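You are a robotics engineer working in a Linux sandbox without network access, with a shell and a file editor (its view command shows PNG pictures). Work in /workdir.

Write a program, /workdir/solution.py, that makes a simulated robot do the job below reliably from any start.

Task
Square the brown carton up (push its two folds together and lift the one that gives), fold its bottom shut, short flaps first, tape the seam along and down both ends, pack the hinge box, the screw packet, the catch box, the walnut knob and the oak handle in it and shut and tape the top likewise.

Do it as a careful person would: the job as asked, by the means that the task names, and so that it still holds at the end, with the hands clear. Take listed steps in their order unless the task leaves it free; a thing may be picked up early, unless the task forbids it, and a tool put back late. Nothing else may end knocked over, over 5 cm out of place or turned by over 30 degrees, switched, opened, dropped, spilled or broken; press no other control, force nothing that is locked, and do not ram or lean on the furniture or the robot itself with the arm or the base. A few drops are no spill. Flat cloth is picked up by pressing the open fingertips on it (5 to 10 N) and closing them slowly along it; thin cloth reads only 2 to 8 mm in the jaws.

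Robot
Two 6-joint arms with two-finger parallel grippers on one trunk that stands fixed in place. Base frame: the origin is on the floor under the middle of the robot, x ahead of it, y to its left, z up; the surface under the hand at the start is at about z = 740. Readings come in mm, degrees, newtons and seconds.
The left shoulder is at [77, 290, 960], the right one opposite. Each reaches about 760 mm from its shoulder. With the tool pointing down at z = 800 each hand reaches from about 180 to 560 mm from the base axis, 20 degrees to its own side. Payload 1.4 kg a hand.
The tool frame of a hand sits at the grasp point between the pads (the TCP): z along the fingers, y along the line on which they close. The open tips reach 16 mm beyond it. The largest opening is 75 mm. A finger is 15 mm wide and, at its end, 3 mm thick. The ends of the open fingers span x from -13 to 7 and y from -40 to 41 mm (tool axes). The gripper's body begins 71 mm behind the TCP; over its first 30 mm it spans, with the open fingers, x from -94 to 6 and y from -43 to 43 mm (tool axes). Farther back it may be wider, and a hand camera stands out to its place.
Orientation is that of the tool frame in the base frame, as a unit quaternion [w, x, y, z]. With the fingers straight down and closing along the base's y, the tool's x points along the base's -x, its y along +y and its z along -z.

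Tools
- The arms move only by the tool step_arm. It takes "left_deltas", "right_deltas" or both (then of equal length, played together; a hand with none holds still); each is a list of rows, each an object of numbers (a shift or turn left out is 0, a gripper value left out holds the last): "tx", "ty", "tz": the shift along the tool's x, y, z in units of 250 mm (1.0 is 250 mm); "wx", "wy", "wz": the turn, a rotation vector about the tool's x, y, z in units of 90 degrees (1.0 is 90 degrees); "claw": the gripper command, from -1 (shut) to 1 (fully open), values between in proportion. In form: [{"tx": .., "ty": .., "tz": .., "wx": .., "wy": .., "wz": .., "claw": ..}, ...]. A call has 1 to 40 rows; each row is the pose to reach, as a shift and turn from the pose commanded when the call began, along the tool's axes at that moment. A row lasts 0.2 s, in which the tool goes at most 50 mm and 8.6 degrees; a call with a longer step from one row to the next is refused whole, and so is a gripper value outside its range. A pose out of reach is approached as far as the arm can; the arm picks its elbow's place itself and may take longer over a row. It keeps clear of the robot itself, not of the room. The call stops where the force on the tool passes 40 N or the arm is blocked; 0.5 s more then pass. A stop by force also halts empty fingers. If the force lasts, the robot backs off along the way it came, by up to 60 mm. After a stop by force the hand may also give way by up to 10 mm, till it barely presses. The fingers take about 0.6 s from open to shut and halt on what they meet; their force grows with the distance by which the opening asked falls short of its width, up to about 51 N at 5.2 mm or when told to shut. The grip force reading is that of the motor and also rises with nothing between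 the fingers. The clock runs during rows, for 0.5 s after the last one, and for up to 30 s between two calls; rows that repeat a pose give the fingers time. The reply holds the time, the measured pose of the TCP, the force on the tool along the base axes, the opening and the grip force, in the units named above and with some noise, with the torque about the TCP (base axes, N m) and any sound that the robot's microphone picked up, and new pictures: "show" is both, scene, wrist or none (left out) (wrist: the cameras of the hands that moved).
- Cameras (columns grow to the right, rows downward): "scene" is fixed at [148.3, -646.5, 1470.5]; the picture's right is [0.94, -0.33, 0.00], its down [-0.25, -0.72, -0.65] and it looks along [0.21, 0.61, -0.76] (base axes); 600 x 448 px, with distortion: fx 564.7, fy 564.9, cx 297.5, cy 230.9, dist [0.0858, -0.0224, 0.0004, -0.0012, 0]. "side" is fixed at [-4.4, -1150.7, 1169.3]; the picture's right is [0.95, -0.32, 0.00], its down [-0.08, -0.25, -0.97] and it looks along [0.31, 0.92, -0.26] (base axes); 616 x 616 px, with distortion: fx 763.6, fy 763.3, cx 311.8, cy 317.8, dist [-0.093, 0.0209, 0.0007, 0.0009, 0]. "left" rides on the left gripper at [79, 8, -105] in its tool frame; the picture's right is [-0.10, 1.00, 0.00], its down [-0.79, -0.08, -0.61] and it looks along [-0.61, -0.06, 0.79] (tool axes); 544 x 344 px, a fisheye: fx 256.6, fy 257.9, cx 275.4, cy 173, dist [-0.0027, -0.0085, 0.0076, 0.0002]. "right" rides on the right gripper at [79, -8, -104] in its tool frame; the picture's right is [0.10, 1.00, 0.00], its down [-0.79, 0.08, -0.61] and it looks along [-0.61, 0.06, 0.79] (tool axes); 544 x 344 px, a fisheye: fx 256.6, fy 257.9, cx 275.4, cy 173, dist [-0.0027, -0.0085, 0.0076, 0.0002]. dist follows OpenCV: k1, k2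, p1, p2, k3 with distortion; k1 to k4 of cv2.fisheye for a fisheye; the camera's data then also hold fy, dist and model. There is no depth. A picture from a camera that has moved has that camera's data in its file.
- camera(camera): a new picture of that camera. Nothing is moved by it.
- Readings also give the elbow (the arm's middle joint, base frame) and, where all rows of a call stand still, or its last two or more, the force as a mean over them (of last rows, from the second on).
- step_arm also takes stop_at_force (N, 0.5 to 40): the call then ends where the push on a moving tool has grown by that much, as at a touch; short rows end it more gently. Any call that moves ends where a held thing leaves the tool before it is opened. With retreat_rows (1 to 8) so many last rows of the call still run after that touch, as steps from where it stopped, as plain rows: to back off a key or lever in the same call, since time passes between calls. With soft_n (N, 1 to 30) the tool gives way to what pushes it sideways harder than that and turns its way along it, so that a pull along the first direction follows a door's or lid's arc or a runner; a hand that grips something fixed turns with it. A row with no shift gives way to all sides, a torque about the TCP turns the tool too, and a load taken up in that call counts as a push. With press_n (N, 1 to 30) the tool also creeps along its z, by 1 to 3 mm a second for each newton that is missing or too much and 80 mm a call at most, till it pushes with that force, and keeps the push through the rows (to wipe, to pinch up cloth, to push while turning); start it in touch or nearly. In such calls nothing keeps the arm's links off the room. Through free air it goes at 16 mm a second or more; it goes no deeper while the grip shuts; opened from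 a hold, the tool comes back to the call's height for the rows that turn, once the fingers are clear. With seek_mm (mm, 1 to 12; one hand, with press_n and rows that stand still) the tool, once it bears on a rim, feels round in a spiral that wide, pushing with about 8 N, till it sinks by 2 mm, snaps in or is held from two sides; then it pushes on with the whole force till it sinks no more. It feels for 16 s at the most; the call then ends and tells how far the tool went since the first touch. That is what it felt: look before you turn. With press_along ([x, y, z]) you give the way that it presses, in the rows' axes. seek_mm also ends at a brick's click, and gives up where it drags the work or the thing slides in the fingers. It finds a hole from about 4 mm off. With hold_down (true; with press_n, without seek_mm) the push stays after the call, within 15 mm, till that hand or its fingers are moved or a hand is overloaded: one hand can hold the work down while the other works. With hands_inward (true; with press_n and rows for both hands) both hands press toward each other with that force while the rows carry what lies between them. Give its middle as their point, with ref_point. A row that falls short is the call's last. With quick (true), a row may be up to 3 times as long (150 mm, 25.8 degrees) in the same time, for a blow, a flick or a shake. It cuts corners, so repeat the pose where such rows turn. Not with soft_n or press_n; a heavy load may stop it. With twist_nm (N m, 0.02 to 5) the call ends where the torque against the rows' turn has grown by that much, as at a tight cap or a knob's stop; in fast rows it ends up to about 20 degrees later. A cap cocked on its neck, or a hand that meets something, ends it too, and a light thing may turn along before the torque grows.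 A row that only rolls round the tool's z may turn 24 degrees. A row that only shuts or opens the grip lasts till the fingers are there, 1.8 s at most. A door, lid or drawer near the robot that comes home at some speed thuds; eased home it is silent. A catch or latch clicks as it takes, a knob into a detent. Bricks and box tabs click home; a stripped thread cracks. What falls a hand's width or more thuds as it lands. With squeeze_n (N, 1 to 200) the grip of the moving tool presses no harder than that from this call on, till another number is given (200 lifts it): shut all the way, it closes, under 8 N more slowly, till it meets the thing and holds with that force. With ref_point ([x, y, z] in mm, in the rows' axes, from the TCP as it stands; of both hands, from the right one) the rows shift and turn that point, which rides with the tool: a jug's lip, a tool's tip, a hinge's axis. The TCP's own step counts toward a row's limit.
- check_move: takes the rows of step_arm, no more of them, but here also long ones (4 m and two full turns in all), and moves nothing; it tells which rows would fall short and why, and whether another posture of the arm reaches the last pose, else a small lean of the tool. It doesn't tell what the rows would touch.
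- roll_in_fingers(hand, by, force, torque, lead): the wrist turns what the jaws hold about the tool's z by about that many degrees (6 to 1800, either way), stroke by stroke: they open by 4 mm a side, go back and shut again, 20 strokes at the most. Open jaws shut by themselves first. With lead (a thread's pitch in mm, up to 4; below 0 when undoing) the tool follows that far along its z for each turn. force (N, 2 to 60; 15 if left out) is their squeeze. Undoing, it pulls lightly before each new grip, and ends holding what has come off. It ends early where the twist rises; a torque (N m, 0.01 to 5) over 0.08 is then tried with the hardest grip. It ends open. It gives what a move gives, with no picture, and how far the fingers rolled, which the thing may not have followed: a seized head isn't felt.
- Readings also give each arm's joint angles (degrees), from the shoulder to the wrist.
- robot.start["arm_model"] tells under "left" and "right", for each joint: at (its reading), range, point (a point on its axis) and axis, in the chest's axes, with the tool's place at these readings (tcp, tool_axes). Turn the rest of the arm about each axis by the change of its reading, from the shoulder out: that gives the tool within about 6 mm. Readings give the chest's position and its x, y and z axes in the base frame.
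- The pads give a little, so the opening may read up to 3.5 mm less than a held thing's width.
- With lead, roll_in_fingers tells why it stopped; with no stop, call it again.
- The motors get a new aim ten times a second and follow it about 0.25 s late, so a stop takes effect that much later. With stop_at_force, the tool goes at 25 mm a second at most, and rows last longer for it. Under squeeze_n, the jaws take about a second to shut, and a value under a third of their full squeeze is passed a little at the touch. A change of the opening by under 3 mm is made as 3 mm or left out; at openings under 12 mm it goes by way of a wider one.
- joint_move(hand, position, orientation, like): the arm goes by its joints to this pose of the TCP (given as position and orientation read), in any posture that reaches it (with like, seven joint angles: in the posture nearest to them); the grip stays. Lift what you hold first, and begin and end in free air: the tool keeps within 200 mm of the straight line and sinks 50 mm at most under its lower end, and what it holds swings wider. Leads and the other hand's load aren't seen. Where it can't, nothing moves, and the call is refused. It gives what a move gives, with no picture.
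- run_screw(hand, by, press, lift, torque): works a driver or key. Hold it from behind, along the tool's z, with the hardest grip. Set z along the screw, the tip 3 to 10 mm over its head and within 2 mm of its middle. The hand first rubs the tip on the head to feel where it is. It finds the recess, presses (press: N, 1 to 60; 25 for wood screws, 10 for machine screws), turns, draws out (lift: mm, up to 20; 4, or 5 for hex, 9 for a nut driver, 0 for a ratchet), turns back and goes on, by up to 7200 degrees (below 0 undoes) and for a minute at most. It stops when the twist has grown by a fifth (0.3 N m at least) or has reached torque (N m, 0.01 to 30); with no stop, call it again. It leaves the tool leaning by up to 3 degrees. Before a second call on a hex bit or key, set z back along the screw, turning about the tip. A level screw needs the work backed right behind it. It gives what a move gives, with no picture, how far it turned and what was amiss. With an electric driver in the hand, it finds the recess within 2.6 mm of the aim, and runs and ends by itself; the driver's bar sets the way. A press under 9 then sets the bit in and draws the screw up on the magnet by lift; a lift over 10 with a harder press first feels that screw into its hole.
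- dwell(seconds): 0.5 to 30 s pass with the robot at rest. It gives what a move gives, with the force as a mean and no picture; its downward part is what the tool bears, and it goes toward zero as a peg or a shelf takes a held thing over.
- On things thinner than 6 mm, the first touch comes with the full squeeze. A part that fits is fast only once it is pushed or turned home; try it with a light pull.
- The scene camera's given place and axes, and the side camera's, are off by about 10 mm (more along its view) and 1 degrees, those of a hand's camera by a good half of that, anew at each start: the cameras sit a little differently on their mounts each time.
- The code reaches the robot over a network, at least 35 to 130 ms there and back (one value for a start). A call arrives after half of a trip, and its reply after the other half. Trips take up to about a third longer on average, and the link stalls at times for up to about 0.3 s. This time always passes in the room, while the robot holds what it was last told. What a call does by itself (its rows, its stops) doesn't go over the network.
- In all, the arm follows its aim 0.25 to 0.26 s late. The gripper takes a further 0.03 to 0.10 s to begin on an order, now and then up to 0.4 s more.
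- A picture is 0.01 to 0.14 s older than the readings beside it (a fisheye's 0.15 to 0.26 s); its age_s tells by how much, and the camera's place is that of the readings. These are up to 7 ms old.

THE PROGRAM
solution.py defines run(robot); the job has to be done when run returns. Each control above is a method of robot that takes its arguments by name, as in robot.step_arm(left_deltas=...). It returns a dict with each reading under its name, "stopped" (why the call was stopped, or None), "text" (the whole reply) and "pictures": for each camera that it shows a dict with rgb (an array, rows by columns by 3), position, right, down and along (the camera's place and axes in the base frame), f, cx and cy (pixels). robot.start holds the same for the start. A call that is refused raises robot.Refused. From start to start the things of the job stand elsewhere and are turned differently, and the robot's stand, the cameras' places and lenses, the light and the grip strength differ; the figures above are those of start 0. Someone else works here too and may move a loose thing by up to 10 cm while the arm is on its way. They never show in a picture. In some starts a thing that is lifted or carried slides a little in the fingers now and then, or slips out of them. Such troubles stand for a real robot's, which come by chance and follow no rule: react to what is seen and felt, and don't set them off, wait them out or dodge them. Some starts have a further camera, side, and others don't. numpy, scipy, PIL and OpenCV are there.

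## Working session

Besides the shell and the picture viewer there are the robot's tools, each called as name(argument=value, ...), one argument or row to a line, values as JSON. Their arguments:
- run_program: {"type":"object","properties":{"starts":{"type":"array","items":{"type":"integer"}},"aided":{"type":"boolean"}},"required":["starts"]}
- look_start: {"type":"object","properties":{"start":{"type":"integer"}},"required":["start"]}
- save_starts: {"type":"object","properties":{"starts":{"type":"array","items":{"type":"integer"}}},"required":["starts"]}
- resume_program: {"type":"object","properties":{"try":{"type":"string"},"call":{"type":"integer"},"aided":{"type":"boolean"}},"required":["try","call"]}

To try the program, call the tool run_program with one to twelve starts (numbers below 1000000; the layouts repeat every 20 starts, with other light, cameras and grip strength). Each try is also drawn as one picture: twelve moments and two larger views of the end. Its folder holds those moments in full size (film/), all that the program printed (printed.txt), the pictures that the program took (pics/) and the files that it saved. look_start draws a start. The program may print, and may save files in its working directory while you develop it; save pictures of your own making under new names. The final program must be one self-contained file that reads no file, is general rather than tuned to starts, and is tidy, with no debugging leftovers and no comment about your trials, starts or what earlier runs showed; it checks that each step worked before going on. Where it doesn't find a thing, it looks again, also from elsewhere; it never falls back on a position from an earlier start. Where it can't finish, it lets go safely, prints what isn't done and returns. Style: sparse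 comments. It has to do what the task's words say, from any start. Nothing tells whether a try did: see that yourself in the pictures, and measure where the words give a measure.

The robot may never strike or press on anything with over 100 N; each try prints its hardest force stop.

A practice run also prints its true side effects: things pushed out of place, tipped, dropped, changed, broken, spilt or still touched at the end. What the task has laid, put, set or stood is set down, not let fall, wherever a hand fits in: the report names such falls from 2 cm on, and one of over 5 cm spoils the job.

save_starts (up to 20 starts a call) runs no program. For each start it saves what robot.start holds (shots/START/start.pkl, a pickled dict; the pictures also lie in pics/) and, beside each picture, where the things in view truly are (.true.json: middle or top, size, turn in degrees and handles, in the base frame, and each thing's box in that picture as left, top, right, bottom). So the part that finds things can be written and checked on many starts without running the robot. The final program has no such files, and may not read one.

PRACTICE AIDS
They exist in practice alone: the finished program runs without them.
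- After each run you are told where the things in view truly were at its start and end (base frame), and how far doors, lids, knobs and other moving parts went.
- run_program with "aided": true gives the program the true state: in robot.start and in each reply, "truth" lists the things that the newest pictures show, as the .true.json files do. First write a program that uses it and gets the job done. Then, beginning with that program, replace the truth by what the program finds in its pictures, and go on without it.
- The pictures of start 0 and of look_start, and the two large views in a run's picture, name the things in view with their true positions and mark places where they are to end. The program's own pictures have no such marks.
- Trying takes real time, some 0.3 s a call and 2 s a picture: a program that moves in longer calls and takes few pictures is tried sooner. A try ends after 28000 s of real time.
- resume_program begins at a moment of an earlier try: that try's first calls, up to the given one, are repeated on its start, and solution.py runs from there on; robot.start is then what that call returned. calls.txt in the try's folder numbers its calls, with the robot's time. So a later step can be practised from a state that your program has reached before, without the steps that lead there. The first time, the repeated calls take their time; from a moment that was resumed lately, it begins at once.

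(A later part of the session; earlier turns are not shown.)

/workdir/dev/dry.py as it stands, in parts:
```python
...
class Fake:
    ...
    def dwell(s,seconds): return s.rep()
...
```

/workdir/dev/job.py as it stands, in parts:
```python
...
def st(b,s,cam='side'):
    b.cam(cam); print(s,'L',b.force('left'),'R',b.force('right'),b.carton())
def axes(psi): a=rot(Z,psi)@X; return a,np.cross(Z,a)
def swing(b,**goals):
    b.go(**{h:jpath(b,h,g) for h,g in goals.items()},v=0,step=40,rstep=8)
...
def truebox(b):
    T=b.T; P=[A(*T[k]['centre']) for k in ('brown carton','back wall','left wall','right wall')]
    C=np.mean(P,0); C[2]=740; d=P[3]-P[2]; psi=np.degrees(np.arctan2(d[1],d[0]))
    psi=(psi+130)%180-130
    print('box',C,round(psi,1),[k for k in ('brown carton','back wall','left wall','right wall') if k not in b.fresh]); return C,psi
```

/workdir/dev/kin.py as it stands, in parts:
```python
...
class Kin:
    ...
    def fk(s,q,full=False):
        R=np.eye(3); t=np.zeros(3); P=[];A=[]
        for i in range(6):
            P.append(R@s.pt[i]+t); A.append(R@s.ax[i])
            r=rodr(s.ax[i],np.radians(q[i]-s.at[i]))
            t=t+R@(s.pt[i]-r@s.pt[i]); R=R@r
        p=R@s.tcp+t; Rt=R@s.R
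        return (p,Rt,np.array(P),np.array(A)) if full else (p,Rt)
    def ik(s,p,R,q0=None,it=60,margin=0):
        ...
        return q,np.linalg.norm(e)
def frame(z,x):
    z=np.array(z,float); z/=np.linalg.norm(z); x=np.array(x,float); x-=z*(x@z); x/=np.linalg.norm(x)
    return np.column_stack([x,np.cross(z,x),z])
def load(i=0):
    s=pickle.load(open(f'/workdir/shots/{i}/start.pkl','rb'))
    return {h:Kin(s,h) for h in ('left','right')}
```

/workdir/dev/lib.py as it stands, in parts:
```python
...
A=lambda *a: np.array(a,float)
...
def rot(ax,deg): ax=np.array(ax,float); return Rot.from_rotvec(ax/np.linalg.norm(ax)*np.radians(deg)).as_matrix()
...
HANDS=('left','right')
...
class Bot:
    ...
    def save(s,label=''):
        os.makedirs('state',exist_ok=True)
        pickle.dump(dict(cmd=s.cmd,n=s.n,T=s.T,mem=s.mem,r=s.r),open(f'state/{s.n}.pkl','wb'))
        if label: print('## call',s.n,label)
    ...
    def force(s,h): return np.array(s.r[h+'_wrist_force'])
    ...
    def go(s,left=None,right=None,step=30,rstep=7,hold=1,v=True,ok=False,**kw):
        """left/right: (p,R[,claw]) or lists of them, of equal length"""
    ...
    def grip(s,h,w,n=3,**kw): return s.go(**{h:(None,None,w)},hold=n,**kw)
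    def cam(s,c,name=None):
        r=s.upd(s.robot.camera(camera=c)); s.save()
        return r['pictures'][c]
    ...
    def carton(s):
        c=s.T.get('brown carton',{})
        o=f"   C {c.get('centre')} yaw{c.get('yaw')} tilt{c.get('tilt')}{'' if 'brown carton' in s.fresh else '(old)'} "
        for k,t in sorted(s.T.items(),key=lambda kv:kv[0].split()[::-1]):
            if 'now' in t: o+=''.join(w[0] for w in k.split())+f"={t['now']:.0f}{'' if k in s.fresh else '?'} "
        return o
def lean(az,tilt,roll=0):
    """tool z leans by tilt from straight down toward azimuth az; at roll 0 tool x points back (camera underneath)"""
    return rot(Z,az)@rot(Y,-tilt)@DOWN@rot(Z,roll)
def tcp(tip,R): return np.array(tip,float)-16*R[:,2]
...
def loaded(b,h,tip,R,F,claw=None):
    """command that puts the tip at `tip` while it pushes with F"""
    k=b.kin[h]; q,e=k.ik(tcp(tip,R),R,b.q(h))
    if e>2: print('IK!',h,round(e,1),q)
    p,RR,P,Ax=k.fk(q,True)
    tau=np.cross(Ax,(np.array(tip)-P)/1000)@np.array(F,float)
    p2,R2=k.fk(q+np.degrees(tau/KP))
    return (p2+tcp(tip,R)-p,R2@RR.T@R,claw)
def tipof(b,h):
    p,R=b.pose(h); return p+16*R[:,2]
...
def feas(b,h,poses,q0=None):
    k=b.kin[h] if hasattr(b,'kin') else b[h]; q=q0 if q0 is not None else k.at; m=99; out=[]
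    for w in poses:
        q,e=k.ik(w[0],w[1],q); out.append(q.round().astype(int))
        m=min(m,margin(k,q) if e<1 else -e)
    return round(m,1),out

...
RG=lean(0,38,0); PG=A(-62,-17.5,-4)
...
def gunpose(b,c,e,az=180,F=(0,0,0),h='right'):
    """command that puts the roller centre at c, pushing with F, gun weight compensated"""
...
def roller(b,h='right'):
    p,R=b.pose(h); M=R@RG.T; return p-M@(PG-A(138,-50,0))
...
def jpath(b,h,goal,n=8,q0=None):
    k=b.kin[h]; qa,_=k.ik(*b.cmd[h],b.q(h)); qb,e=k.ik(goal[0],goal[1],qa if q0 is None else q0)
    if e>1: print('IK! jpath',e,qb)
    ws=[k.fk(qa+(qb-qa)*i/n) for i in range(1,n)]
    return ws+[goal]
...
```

View /workdir/runs/048_start1/film.png

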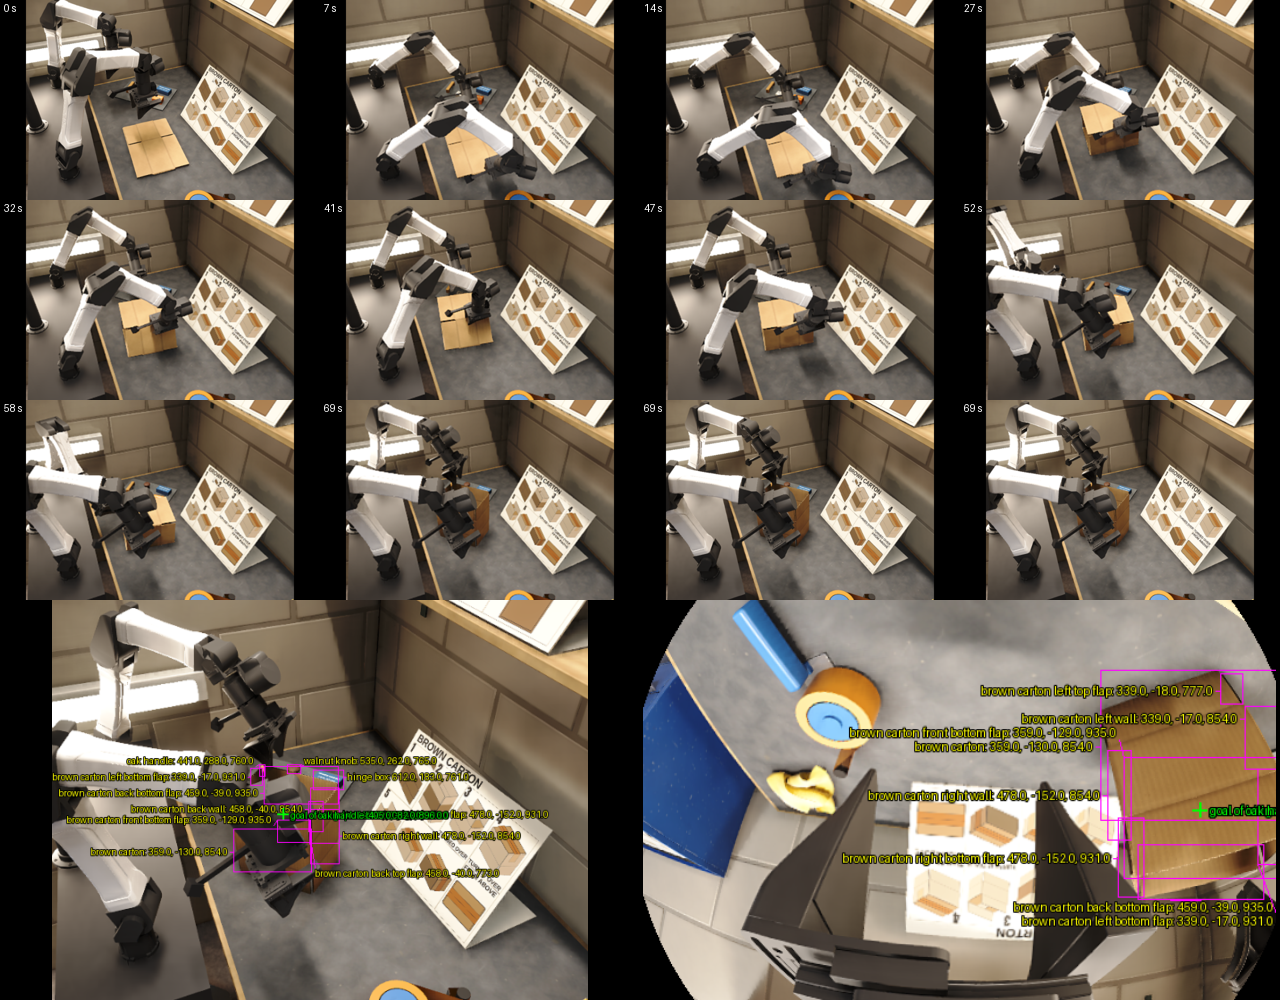

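```bash
cd /workdir; cat >> dev/job.py <<'EOF'
def shorts(b,C,psi,rim=902):
    a,l=axes(psi); C=A(C[0],C[1],rim-4)
    def pl(h,s,z,W=75,F=0,Fz=0,ap=15):
        n=a if h=='left' else -a
        R=rot(np.cross(n,Z),ap)@lean(psi+90,15); yi=R[:,1]*np.sign(R[:,1]@n)
        return loaded(b,h,C-92.5*n-18*l+s*n+z*Z-yi*W/2,R,F*n-Fz*Z,W)
    def two(*ws,**kw): b.go(**{h:[pl(h,*w) for w in ws] for h in HANDS},v=0,**kw)
    swing(b,**{h:pl(h,-35,95) for h in HANDS}); two((-30,52)); st(b,'ready')
    two((0,48,75,2),(20,42,75,5,2),(35,30,75,3,5),step=10); st(b,'half')
    two((42,8,75,0,6),(40,-15,75,-2,5),(38,-36,75,-4,4),step=10); st(b,'in')
    two(*[(W-6,-36,W) for W in (45,32,17)],hold=2); b.dwell(6); st(b,'pliers')
    two((42,-34),hold=3); two((40,20),(20,80),(-20,100),step=12); st(b,'shorts'); b.save('shorts')
EOF
cat > solution.py <<'EOF'
import sys; sys.path.insert(0,'/workdir/dev')
from job import *
@guard
def run(robot):
    b=Bot(robot,('048_start1',35)); shorts(b,A(408.5,-84.8),-44); truebox(b)
EOF
python dev/dry.py; python - <<'EOF'
import sys; sys.path.insert(0,'/workdir/dev')
from job import *
K=load(0)
# long flap hands at psi
for psi in (-44,-30):
  a,l=axes(psi); C=A(408,-85,902)
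  for h,s in (('left',1),('right',-1)):
    for daz in (0,15,30,45):
      for k in (40,50,58):
        az=psi-90*s+(daz if h=='left' else -daz*0.5); R=lean(az,k)
        m=[feas(K,h,[(tcp(C+s*l*lat+z*Z,R),R)])[0] for lat,z in ((90,54),(50,50),(32,8))]
        print(psi,h,daz,k,m,end=' | ')
      print()
EOF
```

```text
IK! right 109.6 [  6.   53.2  22.   86.4  69.  -37. ]
IK! jpath 65.63159144467299 [  6.1  63.3   2.   88.   69.  -36.9]
INFEASIBLE right -99.9 [(13, array([  3,  53,  17,  84,  71, -35]))] [  6  52  26  85  69 -37] [ 513.8 -217.2  998.2]
ABORT
-44 left 0 40 [np.float64(-117.3), np.float64(-101.6), np.float64(-57.3)] | -44 left 0 50 [np.float64(-110.3), np.float64(-126.6), np.float64(-70.3)] | -44 left 0 58 [np.float64(-130.4), np.float64(-111.1), np.float64(-77.0)] | 
-44 left 15 40 [np.float64(-76.4), np.float64(-61.2), 1.9] | -44 left 15 50 [np.float64(-32.6), np.float64(-13.7), 6.6] | -44 left 15 58 [np.float64(-55.2), np.float64(-26.8), 7.7] | 
-44 left 30 40 [1.9, 14.6, 28.6] | -44 left 30 50 [14.8, 25.9, 39.0] | -44 left 30 58 [22.1, 32.7, 33.5] | 
-44 left 45 40 [27.8, 34.2, 45.6] | -44 left 45 50 [42.3, 48.0, 49.2] | -44 left 45 58 [38.2, 41.2, 42.7] | 
-44 right 0 40 [48.5, 54.1, 50.0] | -44 right 0 50 [38.0, 42.8, 38.6] | -44 right 0 58 [29.6, 34.0, 30.0] | 
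-44 right 15 40 [47.3, 53.1, 48.9] | -44 right 15 50 [36.4, 41.4, 37.3] | -44 right 15 58 [27.8, 32.4, 28.5] | 
-44 right 30 40 [46.8, 52.6, 48.6] | -44 right 30 50 [35.7, 40.9, 36.8] | -44 right 30 58 [27.0, 31.8, 28.0] | 
-44 right 45 40 [46.8, 52.9, 48.9] | -44 right 45 50 [35.8, 41.2, 37.2] | -44 right 45 58 [27.1, 32.1, 28.4] | 
-30 left 0 40 [np.float64(-37.8), np.float64(-69.4), 4.5] | -30 left 0 50 [np.float64(-56.2), np.float64(-57.7), 7.2] | -30 left 0 58 [np.float64(-50.4), np.float64(-61.7), 7.3] | 
-30 left 15 40 [10.4, 16.7, 29.0] | -30 left 15 50 [17.8, 26.4, 38.6] | -30 left 15 58 [23.1, 32.2, 33.0] | 
-30 left 30 40 [30.6, 35.2, 45.8] | -30 left 30 50 [43.4, 47.3, 48.6] | -30 left 30 58 [37.3, 40.4, 41.9] | 
-30 left 45 40 [44.4, 47.6, 57.4] | -30 left 45 50 [54.4, 58.0, 59.6] | -30 left 45 58 [48.7, 52.9, 54.9] | 
-30 right 0 40 [49.6, 53.8, 54.7] | -30 right 0 50 [46.2, 49.3, 44.5] | -30 right 0 58 [38.8, 41.2, 36.7] | 
-30 right 15 40 [52.7, 57.0, 52.4] | -30 right 15 50 [42.7, 46.1, 41.5] | -30 right 15 58 [34.8, 37.6, 33.1] | 
-30 right 30 40 [50.7, 55.3, 50.6] | -30 right 30 50 [40.1, 43.8, 39.3] | -30 right 30 58 [31.7, 35.0, 30.6] | 
-30 right 45 40 [49.3, 54.1, 49.6] | -30 right 45 50 [38.3, 42.4, 37.9] | -30 right 45 58 [29.7, 33.4, 29.1] | 
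```

```bash
cd /workdir; python - <<'EOF'
import sys; sys.path.insert(0,'/workdir/dev')
from job import *
K=load(0)
path=[(-25,52,20),(0,48,30),(20,42,50),(35,30,65),(42,8,75),(38,-36,75),(11,-36,17),(42,-34,75),(38,22,70),(-30,35,30)]
for C,psi in ((A(408,-85,898),-44),(A(430,-85,898),-44),(A(430,-130,898),-44),(A(380,-85,898),-44),(A(430,-85,898),-60),(A(430,-85,898),-90)):
  a,l=axes(psi)
  for h in HANDS:
    n=a if h=='left' else -a
    o=''
    for ap,tilt in ([(25,0),(25,15),(15,7),(35,7)] if h=='left' else [(0,15),(0,22),(0,30),(-8,15),(-8,22),(8,22)]):
        R=rot(np.cross(n,Z),ap)@lean(psi+90,tilt); yi=R[:,1]*np.sign(R[:,1]@n)
        m,qs=feas(K,h,[(tcp(C-92.5*n-10*l+s*n+z*Z-yi*W/2,R),R) for s,z,W in path])
        o+=f'({ap},{tilt}) {m} | '
    print(C,psi,h,o)
EOF
```

```text
[408. -85. 898.] -44 left (25,0) 27.8 | (25,15) 19.0 | (15,7) 24.0 | (35,7) 23.9 | 
[408. -85. 898.] -44 right (0,15) 15.9 | (0,22) 27.1 | (0,30) 39.0 | (-8,15) 23.4 | (-8,22) 34.0 | (8,22) 19.7 | 
[430. -85. 898.] -44 left (25,0) 30.0 | (25,15) 22.1 | (15,7) 26.7 | (35,7) 26.6 | 
[430. -85. 898.] -44 right (0,15) 10.6 | (0,22) 23.6 | (0,30) 36.5 | (-8,15) 19.7 | (-8,22) 31.3 | (8,22) 15.0 | 
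[ 430. -130.  898.] -44 left (25,0) 25.3 | (25,15) 17.6 | (15,7) 22.0 | (35,7) 22.0 | 
[ 430. -130.  898.] -44 right (0,15) 12.0 | (0,22) 23.3 | (0,30) 35.0 | (-8,15) 21.7 | (-8,22) 32.0 | (8,22) 13.7 | 
[380. -85. 898.] -44 left (25,0) 24.2 | (25,15) 14.7 | (15,7) 20.3 | (35,7) 20.0 | 
[380. -85. 898.] -44 right (0,15) 20.4 | (0,22) 30.4 | (0,30) 41.4 | (-8,15) 26.8 | (-8,22) 36.5 | (8,22) 23.9 | 
[430. -85. 898.] -60 left (25,0) 43.1 | (25,15) 44.1 | (15,7) 31.2 | (35,7) 46.7 | 
[430. -85. 898.] -60 right (0,15) 20.0 | (0,22) 31.6 | (0,30) 44.3 | (-8,15) 23.8 | (-8,22) 35.2 | (8,22) 27.9 | 
[430. -85. 898.] -90 left (25,0) 20.1 | (25,15) 42.6 | (15,7) 20.9 | (35,7) 41.0 | 
[430. -85. 898.] -90 right (0,15) 27.3 | (0,22) 36.7 | (0,30) 47.5 | (-8,15) 23.5 | (-8,22) 33.1 | (8,22) 39.7 | 
```

```bash
cd /workdir; python dev/mont.py 038 side 4 1.0 85 100
```

```text
Traceback (most recent call last):
  File "/workdir/dev/mont.py", line 16, in <module>
    W=max(sum(i.shape[1] for i in r) for r in rows)
ValueError: max() iterable argument is empty
```

```bash
cd /workdir; python - <<'EOF'
s=open('dev/job.py').read(); s=s[:s.index('def shorts')]
s+='''def shorts(b,C,psi,rim=902):
    a,l=axes(psi); C=A(C[0],C[1],rim-4)
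    def pl(h,s,z,W=75,F=0,Fz=0,lat=0):
        n=a if h=='left' else -a; ap,tilt=(25,10) if h=='left' else (0,17)
        R=rot(np.cross(n,Z),ap)@lean(psi+90,tilt); yi=R[:,1]*np.sign(R[:,1]@n)
        return loaded(b,h,C-92.5*n+(lat-16)*l+s*n+z*Z-yi*W/2,R,F*n-Fz*Z,W)
    def two(*ws,**kw): b.go(**{h:[pl(h,*w) for w in ws] for h in HANDS},v=0,**kw)
    swing(b,left=pl('left',-50,100,20),right=pl('right',-45,52,20,lat=-110)); two((-35,52,20)); st(b,'ready')
    two((0,48,30,2),(20,42,50,5,2),(35,30,65,3,5),step=10); st(b,'half')
    two((42,8,75,0,6),(40,-15,75,-2,5),(38,-36,75,-4,4),step=10); st(b,'in')
    two(*[(W-6,-36,W) for W in (45,32,17)],hold=2); b.dwell(6); st(b,'pliers')
    two((42,-34),hold=3); two((38,26,70),(-30,40,20),step=12); st(b,'shorts'); b.save('shorts')
    b.go(right=pl('right',-45,45,20,lat=-130),v=0)
def longs(b,C,psi,rim=902):
    a,l=axes(psi); C=A(C[0],C[1],rim)
    def pose(h,lat,z,Fh=0,Fv=0):
        s=1 if h=='left' else -1
        R=lean(psi-55,58) if h=='left' else lean(psi+90,58)
        return loaded(b,h,C+s*l*lat+z*Z,R,-s*l*Fh-Fv*Z,0 if h=='left' else 75)
    def two(*ws,**kw): b.go(**{h:[pose(h,*w) for w in ws] for h in HANDS},v=0,**kw)
    swing(b,left=pose('left',130,110),right=pose('right',150,60)); two((90,54))
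    for ws in ([(68,54,1,0)],[(58,53,5,1),(50,50,6,2)],[(42,46,6,4),(36,41,5,6)],[(32,30,4,8),(32,20,2,10)],[(32,8,0,12)]):
        two(*ws,step=8); st(b,ws[-1])
    b.dwell(6); b.save('both')
    two((50,60),(110,90),step=15); st(b,'free'); b.save('creased')
'''
open('dev/job.py','w').write(s)
EOF
cat > solution.py <<'EOF'
import sys; sys.path.insert(0,'/workdir/dev')
from job import *
@guard
def run(robot):
    b=Bot(robot,('048_start1',35)); shorts(b,A(408.5,-84.8),-44); C,psi=truebox(b); longs(b,C,psi); truebox(b)
EOF
python dev/dry.py | cut -c1-150
```

```text
36 go l [ 282.   12. 1008.] q[ 52  -3 105  54 103  97] | r [ 424. -281.  965.] q[  2  16  89  63  78 -42] 
37 go l [292.   1. 960.] q[ 51   1 112  43 103  97] | r [ 493. -195.  965.] q[ 13  35  61  69  81 -32] 
ready L [-0.4  0.   0.3] R [ 0.2  0.7 -0.5] 
39 go l [330. -34. 927.] q[ 50  14 106  37 103  96] | r [ 446. -158.  939.] q[ 19  28  77  62  80 -26] 
half L [-0.4  0.   0.3] R [ 0.2  0.7 -0.5] 
41 go l [308. -12. 846.] q[ 50  19 116  28 102  95] | r [ 469. -172.  876.] q[ 18  31  89  44  85 -27] 
in L [-0.4  0.   0.3] R [ 0.2  0.7 -0.5] 
43 go l [326. -32. 873.] q[ 50  17 114  25 103  96] | r [ 459. -162.  877.] q[ 19  30  89  46  82 -26] 
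pliers L [-0.4  0.   0.3] R [ 0.2  0.7 -0.5] 
46 go l [330. -35. 862.] q[ 50  19 114  23 103  96] | r [ 457. -161.  879.] q[ 19  30  89  46  82 -26] 
47 go l [296.  -2. 948.] q[ 51   3 113  41 103  97] | r [ 489. -192.  953.] q[ 14  34  66  66  81 -31] 
shorts L [-0.4  0.   0.3] R [ 0.2  0.7 -0.5] 
## call 48 shorts
49 go r [ 410. -296.  958.] q[  0  13  94  61  78 -45] 
box [408.5 -84.8 740. ] -44.2 ['brown carton', 'back wall', 'left wall', 'right wall']
INFEASIBLE left 0.0 [(23, array([ 19,  58,  18,  88,  33, -71]))] [ 19  58  18  88  33 -71] [ 501.2   21.9 1020.5]
ABORT
```

```bash
cd /workdir; sed -i "s/R=lean(psi-55,58)/R=lean(psi-45,58)/; s/swing(b,left=pose('left',130,110)/b.go(left=[(tcp(C-150*a+100*l+70*Z,lean(psi-10,45)),lean(psi-10,45),0)],v=0); swing(b,left=pose('left',115,65)/" dev/job.py; python dev/dry.py | cut -c1-150 | tail -18
```

```text
50 go l [364. 101. 983.] q[ 27  -8 119  27  71 -20] 
51 go l [488.  11. 975.] q[ 22  34  73  41  38 -52] | r [ 295. -202.  970.] q[  5 -42 149  23  56 -25] 
52 go l [471.  -7. 964.] q[ 25  32  80  34  40 -48] | r [ 336. -159.  964.] q[ 16 -28 145   8  65 -17] 
53 go l [453. -24. 965.] q[ 28  30  84  30  41 -44] | r [ 353. -142.  967.] q[ 19 -22 143   4  67 -15] 
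(68, 54, 1, 0) L [-0.4  0.   0.3] R [ 0.2  0.7 -0.5] 
55 go l [425. -40. 959.] q[ 30  28  87  28  40 -41] | r [ 370. -126.  968.] q[ 21 -18 141  -1  69 -14] 
(50, 50, 6, 2) L [-0.4  0.   0.3] R [ 0.2  0.7 -0.5] 
57 go l [415. -42. 940.] q[ 32  28  90  26  43 -39] | r [ 370. -122.  945.] q[ 22 -13 141  -1  70 -13] 
(36, 41, 5, 6) L [-0.4  0.   0.3] R [ 0.2  0.7 -0.5] 
59 go l [416. -35. 908.] q[ 32  30  94  22  47 -39] | r [ 357. -129.  905.] q[ 23 -10 144  -2  72 -13] 
(32, 20, 2, 10) L [-0.4  0.   0.3] R [ 0.2  0.7 -0.5] 
61 go l [419. -28. 891.] q[ 32  31  96  21  49 -39] | r [ 347. -134.  884.] q[ 23  -8 146  -3  72 -13] 
(32, 8, 0, 12) L [-0.4  0.   0.3] R [ 0.2  0.7 -0.5] 
## call 63 both
64 go l [ 485.    8. 1000.] q[ 22  34  68  46  39 -51] | r [ 322. -173. 1000.] q[ 13 -34 140  21  63 -19] 
free L [-0.4  0.   0.3] R [ 0.2  0.7 -0.5] 
## call 65 creased
box [408.5 -84.8 740. ] -44.2 ['brown carton', 'back wall', 'left wall', 'right wall']
```

resume_program(
  try="048_start1",
  call=35,
  aided=true,
)

```text
start 1: the program ran to its end; ended at 123 s after 30 calls; force stops 0; side effects: none; picture: runs/049_start1/film.png
truly, at the start (base frame, mm): brown carton middle [423.0, -116.0, 742.0], turned -93.0 degrees; hinge box middle [612.0, 183.0, 761.0], turned -51.0 degrees; brown carton inside top [381.0, -114.0, 808.0], turned -93.0 degrees; screw packet middle [549.0, 113.0, 763.0], turned -40.0 degrees; catch box middle [477.0, 187.0, 759.0], turned -47.0 degrees; walnut knob middle [535.0, 262.0, 765.0], turned -135.0 degrees; oak handle middle [441.0, 288.0, 760.0], turned -129.0 degrees; brown carton front bottom flap middle [342.0, -112.0, 742.0], turned to 0.0 degrees (shut 90.0, open 0.0); brown carton left bottom flap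 middle [347.0, -82.0, 748.0], turned to 0.0 degrees (shut 90.0, open 0.0); brown carton back bottom flap middle [335.0, -241.0, 750.0], turned to 0.0 degrees (shut 90.0, open 0.0); brown carton left wall middle [424.0, -86.0, 748.0], turned to 2.0 degrees (shut 90.0, open 0.0); brown carton back wall middle [417.0, -245.0, 750.0], turned to 178.0 degrees (shut 90.0, open 0.0); brown carton right bottom flap middle [338.0, -272.0, 744.0], turned to -0.0 degrees (shut 90.0, open 0.0); brown carton right wall middle [415.0, -276.0, 744.0], turned to 2.0 degrees (shut 90.0, open 0.0); brown carton left top flap middle [502.0, -89.0, 748.0], turned to 0.0 degrees (shut 90.0, open 0.0); brown carton front top flap middle [504.0, -120.0, 742.0], turned to 0.0 degrees (shut 90.0, open 0.0)
truly, at the end (base frame, mm): brown carton middle [347.0, -136.0, 854.0], turned -44.0 degrees; hinge box middle [612.0, 183.0, 761.0], turned -51.0 degrees; brown carton inside top [393.0, -88.0, 896.0], turned -44.0 degrees; screw packet middle [549.0, 113.0, 763.0], turned -40.0 degrees; catch box middle [477.0, 187.0, 759.0], turned -47.0 degrees; walnut knob middle [535.0, 262.0, 765.0], turned -135.0 degrees; oak handle middle [441.0, 288.0, 760.0], turned -129.0 degrees; brown carton back bottom flap middle [424.0, -54.0, 928.0], turned to 38.9 degrees (shut 90.0, open 0.0); brown carton front bottom flap middle [365.0, -117.0, 922.0], turned to 52.5 degrees (shut 90.0, open 0.0); brown carton back wall middle [439.0, -39.0, 854.0], turned to 89.5 degrees (shut 90.0, open 0.0); brown carton right bottom flap middle [439.0, -132.0, 894.0], turned to 97.6 degrees (shut 90.0, open 0.0); brown carton left bottom flap middle [347.0, -43.0, 894.0], turned to 96.6 degrees (shut 90.0, open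 0.0); brown carton right wall middle [463.0, -154.0, 854.0], turned to 90.5 degrees (shut 90.0, open 0.0); brown carton left wall middle [323.0, -20.0, 854.0], turned to 90.5 degrees (shut 90.0, open 0.0); brown carton back top flap middle [439.0, -38.0, 773.0], turned to -1.5 degrees (shut 90.0, open 0.0); brown carton front top flap middle [347.0, -135.0, 773.0], turned to 1.2 degrees (shut 90.0, open 0.0)
truly, parts that move: brown carton front bottom flap turns from 90 (shut) to 0 (open) degrees: 0 at the start, 0 to 90.5 on the way, 52.5 at the end; brown carton left bottom flap turns from 90 (shut) to 0 (open) degrees: 0 at the start, 0 to 162.4 on the way, 96.6 at the end; brown carton back bottom flap turns from 90 (shut) to 0 (open) degrees: 0 at the start, -15 to 72.7 on the way, 38.9 at the end; brown carton left wall turns from 90 (shut) to 0 (open) degrees: 2 at the start, 2 to 135 on the way, 90.5 at the end; brown carton back wall turns from 90 (shut) to 0 (open) degrees: 178 at the start, 45 to 178 on the way, 89.5 at the end; brown carton right bottom flap turns from 90 (shut) to 0 (open) degrees: -0 at the start, -0 to 164.1 on the way, 97.6 at the end; brown carton right wall turns from 90 (shut) to 0 (open) degrees: 2 at the start, 2 to 135 on the way, 90.5 at the end; brown carton left top flap turns from 90 (shut) to 0 (open) degrees: 0 at the start, 0 to 5.3 on the way, 1 at the end
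ready L [-0.2  0.1  0.9] R [-2.2 -0.3 -1. ]    C [359.0, -130.0, 854.0] yaw-44.0 tilt90 bbf=-2 fbf=1 lbf=0 rbf=-0 btf=-0? ftf=0? ltf=1 rtf=-0 bw=94 lw=86 rw=86 
half L [-2.4  0.8  3.4] R [ 3.2 -1.5  3.6]    C [357.0, -128.0, 854.0] yaw-44.0 tilt90 bbf=-2 fbf=1 lbf=60 rbf=60 btf=-0? ftf=0? ltf=1 rtf=-0 bw=93 lw=87 rw=87 
in L [ 0.4 -0.6  1.5] R [-1.1  1.1  3. ]    C [357.0, -128.0, 854.0] yaw-44.0 tilt90 bbf=-2? fbf=1 lbf=148 rbf=140 btf=-0? ftf=1 ltf=1 rtf=-0 bw=92 lw=88 rw=88 
pliers L [-0.6  0.6  2.8] R [0.4 1.3 1. ]    C [355.0, -128.0, 857.0] yaw-43.0 tilt90 bbf=-2 fbf=1 lbf=162 rbf=164 btf=-0? ftf=1? ltf=1 rtf=-0 bw=92 lw=88 rw=88 
shorts L [ 1.7 -0.9 -1.1] R [-2.6  0.  -0.7]    C [357.0, -131.0, 854.0] yaw-44.0 tilt90 bbf=-2 fbf=1 lbf=97 rbf=98 btf=-0? ftf=1? ltf=1 rtf=-0 bw=92 lw=88 rw=88 
## call 48 shorts
box [405.  -84.2 740. ] -43.7 []
(68, 54, 1, 0) L [ 2.7 -0.6 -1. ] R [-1.5 -0.5  0.8]    C [352.0, -132.0, 854.0] yaw-45.0 tilt90 bbf=-1 fbf=4 lbf=97 rbf=98 btf=1 ftf=1 ltf=1? rtf=-0? bw=92 lw=88 rw=88 
(50, 50, 6, 2) L [4.5 2.9 2.5] R [-5.5 -4.9  0.8]    C [352.0, -131.0, 854.0] yaw-45.0 tilt90 bbf=19 fbf=19 lbf=97 rbf=98 btf=1 ftf=1 ltf=1? rtf=-0? bw=93 lw=87 rw=87 
(36, 41, 5, 6) L [0.9 5.4 7.7] R [-2.3 -3.4  3.9]    C [352.0, -132.0, 854.0] yaw-45.0 tilt90 bbf=36 fbf=37 lbf=97 rbf=98 btf=0 ftf=2 ltf=1? rtf=-0? bw=93 lw=87 rw=87 
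(32, 20, 2, 10) L [-0.7  2.4  7.7] R [-0.6 -1.8  8.4]    C [352.0, -131.0, 854.0] yaw-45.0 tilt90 bbf=73 fbf=63 lbf=97 rbf=98 btf=0 ftf=1 ltf=1? rtf=-0? bw=93 lw=87 rw=87 
(32, 8, 0, 12) L [ 0.3  3.9 15.5] R [-0.1  0.2  9.2]    C [346.0, -137.0, 853.0] yaw-45.0 tilt90 bbf=70 fbf=90 lbf=97 rbf=98 btf=-6 ftf=8 ltf=1? rtf=-0? bw=93 lw=87 rw=87 
## call 63 both
free L [-4.7  1.7 -0.5] R [1.7 1.3 2. ]    C [347.0, -136.0, 854.0] yaw-44.0 tilt90 bbf=39 fbf=52 lbf=97 rbf=98 btf=-2 ftf=1 ltf=1? rtf=-0? bw=90 lw=90 rw=90 
## call 65 creased
box [393.  -87.2 740. ] -43.7 []
```

```bash
cd /workdir; cat > solution.py <<'EOF'
import sys; sys.path.insert(0,'/workdir/dev')
import lib
from job import *
lib.RG=RG=lean(0,8,180); lib.PG=PG=A(-55,-17.5,-6)
@guard
def run(robot):
    b=Bot(robot,('049_start1',65)); C=A(393,-87.2,902); psi=-43.7; a,l=axes(psi)
    def s(t): b.cam('side'); print(t,'L',tipof(b,'left')-C,b.force('left'),'R',roller(b)-C,b.force('right'),b.carton()[:75])
    G=rot(Z,22); p=A(438,-567,769)+G@PG; R=G@RG
    b.go(right=(A(290,-330,960),lean(30,40),60),v=0)
    b.go(right=jpath(b,'right',(p+A(0,0,120),R),q0=A(-40,20,100,60,90,-110)))
    b.cam('right')
    b.go(right=(p,R,60),step=15); b.grip('right',0,squeeze_n=200); b.cam('right')
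    b.go(right=(p+A(0,0,120),R)); b.cam('side'); b.cam('right'); b.save('gun')
    RL=lean(psi-25,52)
    def hold(z,F): return loaded(b,'left',C-68*a+z*Z,RL,-F*Z,60)
    swing(b,left=hold(90,0)); b.go(left=hold(55,0),v=0)
    b.go(left=[hold(30,4),hold(5,16)],step=8,v=0); s('held'); b.save('straddle')
    g=lambda u,z,e=60,Fa=0,Fz=0,lat=0: gunpose(b,C+u*a+z*Z+lat*l,e,psi+180,-Fa*a-Fz*Z)
    b.go(right=jpath(b,'right',g(150,-20,90,lat=-90))); b.go(right=g(135,-45,90)); s('over'); b.cam('scene'); b.cam('left'); b.cam('right'); b.save('over')
EOF
python dev/dry.py | cut -c1-150 | tail -18
```

```text
66 go r [ 290. -330.  960.] q[-22 -29 135  46  60 -44] 
IK! jpath 463.5712786768556 [ -45.9   17.   109.7   50.3   82.6 -118. ]
INFEASIBLE right -463.5 [(14, array([ -43,   12,  113,   50,   80, -116]))] [ -46   17  110   50   83 -118] [ 393.6 -603.8  883. ]
ABORT
```

```bash
cd /workdir; sed -i 's/60,90,-110/60,90,110/' solution.py; python dev/dry.py | cut -c1-150 | tail -18
```

```text
66 go r [ 290. -330.  960.] q[-22 -29 135  46  60 -44] 
67 go r [ 394. -604.  883.] q[-50  37  80  61  82 108] 
69 go r [ 394. -604.  763.] q[-50  48  91  39  82 108] 
70 go r [ 394. -604.  763.] q[-50  48  91  39  82 108] 
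72 go r [ 394. -604.  883.] q[-50  37  80  61  82 108] 
## call 74 gun
75 go l [ 339.  -28. 1002.] q[ 44   2 110  19  71 -16] 
76 go l [339. -28. 967.] q[ 44   4 117  11  71 -16] 
77 go l [311.   7. 878.] q[ 44   9 125  10  73 -16] 
held L [-78.5  84.4 -36.6] [-0.4  0.   0.3] R [ 191.7 -474.5  -13. ] [ 0.2  0.7 -0.5] 
## call 78 straddle
IK! right 550.6 [-23.5  -1.7 132.7  47.2   2.  118. ]
IK! jpath 399.30782381209536 [-18.5  21.4 107.5  88.    2.  118. ]
INFEASIBLE right -399.3 [(11, array([-30,  27,  97,  78,  32, 114]))] [-19  21 107  88   2 118] [ 465.1 -275.7 1088.9]
ABORT
```

```bash
cd /workdir; python - <<'EOF'
import sys; sys.path.insert(0,'/workdir/dev')
from lib import *
np.set_printoptions(precision=3)
for i in (0,5):
  K=load(i)
  for h in HANDS:
    k=K[h]; p,R,P,Ax=k.fk(A(0,0,90,0,90,0),True); print(i,h,p,R.round(3).tolist()); print(np.c_[P,Ax])
s=pickle.load(open('shots/0/start.pkl','rb')); print(s.keys()); print(s['arm_model']['left'])
EOF
```

```text
0 left [ 565.227  299.787 1240.254] [[0.0, -0.0, 1.0], [0.0, 1.0, 0.0], [-1.0, 0.0, 0.0]]
[[  60.     299.8    919.3      0.       0.      -1.   ]
 [  79.981  299.74   960.2     -0.       1.       0.   ]
 [  80.016  299.803 1224.24    -0.       1.      -0.   ]
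 [ 324.968  299.784 1284.169   -0.       1.       0.   ]
 [ 398.939  299.856 1323.747   -0.      -0.       1.   ]
 [ 434.271  299.844 1284.198   -1.      -0.      -0.   ]]
0 right [ 565.302 -300.23  1240.354] [[0.0, -0.0, 1.0], [-0.0, 1.0, 0.0], [-1.0, -0.0, 0.0]]
[[  60.    -300.2    919.3      0.       0.       1.   ]
 [  80.041 -300.15   960.2     -0.       1.       0.   ]
 [  80.03  -300.171 1224.185   -0.       1.      -0.   ]
 [ 324.917 -300.172 1284.246   -0.       1.       0.   ]
 [ 398.942 -300.155 1323.825    0.       0.      -1.   ]
 [ 434.218 -300.219 1284.308    1.       0.       0.   ]]
5 left [ 565.206  299.995 1239.964] [[0.0, 0.0, 1.0], [-0.0, 1.0, -0.0], [-1.0, -0.0, 0.0]]
[[  59.9    300.     919.       0.       0.      -1.   ]
 [  79.862  300.009  959.9      0.       1.       0.   ]
 [  79.888  300.01  1223.873    0.       1.       0.   ]
 [ 324.885  299.997 1283.973    0.       1.       0.   ]
 [ 398.941  299.982 1323.479   -0.       0.       1.   ]
 [ 434.186  300.027 1284.002   -1.       0.      -0.   ]]
5 right [ 565.203 -299.956 1239.82 ] [[0.0, 0.0, 1.0], [0.0, 1.0, -0.0], [-1.0, 0.0, 0.0]]
[[  59.9   -300.     919.       0.       0.       1.   ]
 [  79.912 -299.985  959.9     -0.       1.       0.   ]
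 [  79.907 -299.988 1223.922   -0.       1.       0.   ]
 [ 324.937 -299.963 1283.893   -0.       1.      -0.   ]
 [ 398.937 -299.938 1323.351   -0.       0.      -1.   ]
 [ 434.237 -299.994 1283.823    1.      -0.       0.   ]]
dict_keys(['stopped', 'text', 'clock', 'left_position', 'left_orientation', 'left_wrist_force', 'left_moment', 'left_opening', 'left_finger_force', 'left_joint angles', 'left_elbow', 'right_position', 'right_orientation', 'right_wrist_force', 'right_moment', 'right_opening', 'right_finger_force', 'right_joint angles', 'right_elbow', 'chest position', 'chest axes', 'pictures', 'arm_model'])
{'at': [31.53, 16.77, 0.0, 91.39, 71.45, 89.73, 31.45], 'range': [[-148.0, 173.0], [-88.0, 118.0], [0.0, 0.0], [2.0, 175.0], [-88.0, 88.0], [2.0, 178.0], [-118.0, 118.0]], 'point': [[60.0, 300.0, -40.9], [77.0, 289.5, 0.0], [77.0, 289.5, 0.0], [142.0, 249.7, 252.8], [356.3, 118.2, 233.4], [390.5, 97.3, 159.7], [356.9, 117.7, 124.1]], 'axis': [[0.0, 0.0, -1.0], [0.5229, 0.8524, 0.0], [0.0, 0.0, 0.0], [0.5229, 0.8524, 0.0], [0.5229, 0.8524, 0.0], [0.8524, -0.5229, 0.0069], [-0.0034, 0.0075, 1.0]], 'slides': [False, False, False, False, False, False, False], 'tcp': [313.4, 116.7, -7.0], 'tool_axes': [[-1.0, 0.0014, -0.0034], [0.0014, 1.0, -0.0075], [0.0034, -0.0075, -1.0]]}
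```

```bash
cd /workdir; python - <<'EOF'
s=open('dev/kin.py').read()
i=s.index('    def ik('); j=s.index('def frame')
s=s[:i]+'''    def ik(s,p,R,q0=None):
        sg=1 if s.pt[0,1]<0 else -1
        W=np.asarray(p)-166.3*R[:,2]-44*R[:,0]-[60,-300*sg,960]
        az=np.arctan2(W[1],W[0]); c,n=np.cos(az),np.sin(az)
        M=np.array([[c,n,0],[-n,c,0],[0,0,1]])@R@np.array([[0,0,-1],[0,1,0],[1,0,0]])
        pitch=np.arctan2(-M[2,0],M[0,0]); yaw=np.arcsin(np.clip(M[1,0],-1,1)); roll=np.arctan2(-M[1,2],M[1,1])
        r=np.hypot(W[0],W[1])-20-74*np.cos(pitch); z=W[2]+74*np.sin(pitch); d=np.hypot(r,z)
        a,b=264,252.2; e=max(0,d-(a+b-1)); d=min(d,a+b-1)
        q2=np.arctan2(r,z)-np.arccos(np.clip((a*a+d*d-b*b)/(2*a*d),-1,1))
        q3=np.pi-np.arccos(np.clip((a*a+b*b-d*d)/(2*a*b),-1,1))+np.arctan2(60,245)
        q=np.degrees([sg*az,q2,q3,pitch-q2-q3+np.pi/2,np.pi/2-sg*yaw,sg*roll])
        q[3]=(q[3]+180)%360-180
        return q,e
'''+s[j:]
open('dev/kin.py','w').write(s)
import sys; sys.path.insert(0,'/workdir/dev')
from lib import *
K=load(0); rng=np.random.default_rng(0)
for h in HANDS:
    for i in range(3):
        q=A(*[rng.uniform(*r) for r in ((-60,60),(0,60),(40,130),(-60,60),(30,150),(-110,110))]); p,R=K[h].fk(q); print(q,K[h].ik(p,R)[0]-q)
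EOF
python dev/dry.py | cut -c1-150 | tail -8
```

```text
[ 16.4  16.2  43.7 -58.  127.6  90.8] [ 0.   0.  -0.1  0.   0.  -0. ]
[  12.8   43.8   88.9   52.2  127.9 -109.4] [ 0.  -0.  -0.   0.1  0.   0. ]
[ 42.9   2.  105.7 -38.9 133.6   9.1] [ 0.   0.  -0.1  0.1  0.  -0. ]
[-24.   25.4  42.5 -45.1 110.5  32.4] [-0.   0.1 -0.2  0.1 -0.   0. ]
[ 13.8  23.  129.7  57.7 112.3  33.1] [-0.1 -0.  -0.   0.   0.  -0.1]
[ 22.6  23.3  52.2  26.6  93.  -41.7] [-0.   0.  -0.1  0.1 -0.  -0. ]
76 go l [339. -28. 967.] q[ 44   4 117  11  71 -16] 
77 go l [311.   7. 878.] q[ 44   9 125  10  73 -16] 
held L [-78.5  84.4 -36.6] [-0.4  0.   0.3] R [ 191.7 -474.5  -13. ] [ 0.2  0.7 -0.5] 
## call 78 straddle
79 go r [ 470. -274. 1087.] q[-17  -6 123 -13  27 -16] 
80 go r [ 523. -198. 1066.] q[ -2   4 120 -27  42  -9] 
over L [-78.5  84.4 -36.6] [-0.4  0.   0.3] R [117.2 -94.2 -30.6] [ 0.2  0.7 -0.5] 
## call 84 over
```

resume_program(
  try="049_start1",
  call=65,
  aided=true,
)

```text
start 1: the program ran to its end; ended at 156 s after 19 calls; force stops 0; side effects: fit carton back bottom is still touched; fit carton front bottom is still touched; fit gun is still touched; picture: runs/050_start1/film.png
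truly, at the start (base frame, mm): brown carton middle [423.0, -116.0, 742.0], turned -93.0 degrees; hinge box middle [612.0, 183.0, 761.0], turned -51.0 degrees; brown carton inside top [381.0, -114.0, 808.0], turned -93.0 degrees; screw packet middle [549.0, 113.0, 763.0], turned -40.0 degrees; catch box middle [477.0, 187.0, 759.0], turned -47.0 degrees; walnut knob middle [535.0, 262.0, 765.0], turned -135.0 degrees; oak handle middle [441.0, 288.0, 760.0], turned -129.0 degrees; brown carton front bottom flap middle [342.0, -112.0, 742.0], turned to 0.0 degrees (shut 90.0, open 0.0); brown carton left bottom flap middle [347.0, -82.0, 748.0], turned to 0.0 degrees (shut 90.0, open 0.0); brown carton back bottom flap middle [335.0, -241.0, 750.0], turned to 0.0 degrees (shut 90.0, open 0.0); brown carton left wall middle [424.0, -86.0, 748.0], turned to 2.0 degrees (shut 90.0, open 0.0); brown carton back wall middle [417.0, -245.0, 750.0], turned to 178.0 degrees (shut 90.0, open 0.0); brown carton right bottom flap middle [338.0, -272.0, 744.0], turned to -0.0 degrees (shut 90.0, open 0.0); brown carton right wall middle [415.0, -276.0, 744.0], turned to 2.0 degrees (shut 90.0, open 0.0); brown carton left top flap middle [502.0, -89.0, 748.0], turned to 0.0 degrees (shut 90.0, open 0.0); brown carton front top flap middle [504.0, -120.0, 742.0], turned to 0.0 degrees (shut 90.0, open 0.0)
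truly, at the end (base frame, mm): brown carton middle [344.0, -139.0, 854.0], turned -43.0 degrees; hinge box middle [612.0, 183.0, 761.0], turned -51.0 degrees; brown carton inside top [390.0, -90.0, 896.0], turned -43.0 degrees; screw packet middle [549.0, 113.0, 763.0], turned -40.0 degrees; walnut knob middle [535.0, 262.0, 765.0], turned -135.0 degrees; oak handle middle [441.0, 288.0, 760.0], turned -129.0 degrees; brown carton left bottom flap middle [344.0, -46.0, 894.0], turned to 96.6 degrees (shut 90.0, open 0.0); brown carton left wall middle [320.0, -23.0, 854.0], turned to 90.2 degrees (shut 90.0, open 0.0); brown carton back bottom flap middle [414.0, -64.0, 912.0], turned to 72.9 degrees (shut 90.0, open 0.0); blue tape gun middle [522.0, -207.0, 997.0], turned 0.0 degrees; brown carton front bottom flap middle [367.0, -115.0, 902.0], turned to 90.9 degrees (shut 90.0, open 0.0); brown carton back wall middle [436.0, -41.0, 854.0], turned to 89.8 degrees (shut 90.0, open 0.0); brown carton right bottom flap middle [436.0, -134.0, 894.0], turned to 97.6 degrees (shut 90.0, open 0.0); brown carton left top flap middle [320.0, -24.0, 776.0], turned to 0.9 degrees (shut 90.0, open 0.0); brown carton back top flap middle [437.0, -40.0, 773.0], turned to -3.9 degrees (shut 90.0, open 0.0); brown carton right wall middle [461.0, -157.0, 854.0], turned to 90.2 degrees (shut 90.0, open 0.0)
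truly, parts that move: brown carton front bottom flap turns from 90 (shut) to 0 (open) degrees: 0 at the start, 0 to 90.9 on the way, 90.9 at the end; brown carton left bottom flap turns from 90 (shut) to 0 (open) degrees: 0 at the start, 0 to 162.4 on the way, 96.6 at the end; brown carton back bottom flap turns from 90 (shut) to 0 (open) degrees: 0 at the start, -2.4 to 72.9 on the way, 72.9 at the end; brown carton left wall turns from 90 (shut) to 0 (open) degrees: 2 at the start, 2 to 91.3 on the way, 90.2 at the end; brown carton back wall turns from 90 (shut) to 0 (open) degrees: 178 at the start, 88.7 to 178 on the way, 89.8 at the end; brown carton right bottom flap turns from 90 (shut) to 0 (open) degrees: -0 at the start, -0 to 164.1 on the way, 97.6 at the end; brown carton right wall turns from 90 (shut) to 0 (open) degrees: 2 at the start, 2 to 91.3 on the way, 90.2 at the end; brown carton left top flap turns from 90 (shut) to 0 (open) degrees: 0 at the start, 0 to 1 on the way, 0.9 at the end
67 go r p[ 396.2 -603.9  884.9] e[ 2.6 -0.1  1.9] er[-0.5 -0.4  0.4] F[-2.7  2.4 -0.4] o59.8 g0.0 q[-50  36  80  61  82 108] 
69 go r p[ 395.8 -605.   765.1] e[ 2.2 -1.2  2.1] er[-0.4 -0.4  0.3] F[-0.4  0.   0.5] o59.8 g0.1 q[-50  48  90  39  82 108] 
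70 go r p[ 394.7 -603.5  764.7] e[1.1 0.3 1.7] er[-0.1 -0.3  0.2] F[ 1.2 -2.3  3.2] o22.1 g49.7 q[-50  47  91  39  82 108] 
72 go r p[ 388.3 -605.5  876.6] e[-5.3 -1.7 -6.4] er[-1.3  2.   0.4] F[ 2.1 -0.6 -3.9] o21.8 g50.5 q[-50  37  81  60  85 107] 
## call 74 gun
held L [-42.5  54.2   2.9] [ 0.8  3.9 18.1] R [ 186.3 -474.8  -27.1] [ 0.3 -0.2 -4.1]    C [344.0, -139.0, 854.0] yaw-43.0 tilt90 bbf=73 fbf=91 lbf=97 rbf=98 btf
## call 78 straddle
79 go r p[ 466.2 -271.6 1072.3] e[ -4.    2.4 -14.5] er[ 0.7  3.7 -0.7] F[ 0.8 -0.3 -4.6] o21.8 g49.8 q[-16  -6 124 -10  28 -16] 
80 go r p[ 515.  -193.8 1046.6] e[ -7.8   4.3 -19.4] er[-0.2  4.7  0.2] F[-2.1 -0.3 -3.6] o21.8 g49.8 q[ -2   4 121 -22  42 -10] 
over L [-42.5  54.1   3.1] [-0.3  1.9 17.2] R [ 93.5 -90.5 -48.5] [-2.1 -0.3 -3.6]    C [344.0, -139.0, 854.0] yaw-43.0 tilt90 bbf=73 fbf=91 lbf=97 rbf=98 btf
## call 84 over
```

```bash
cd /workdir; python dev/mont.py - side,scene,left,right 3 0.9 66
```

```text
/workdir/runs/050_start1 10 (1240, 1290, 3)
```

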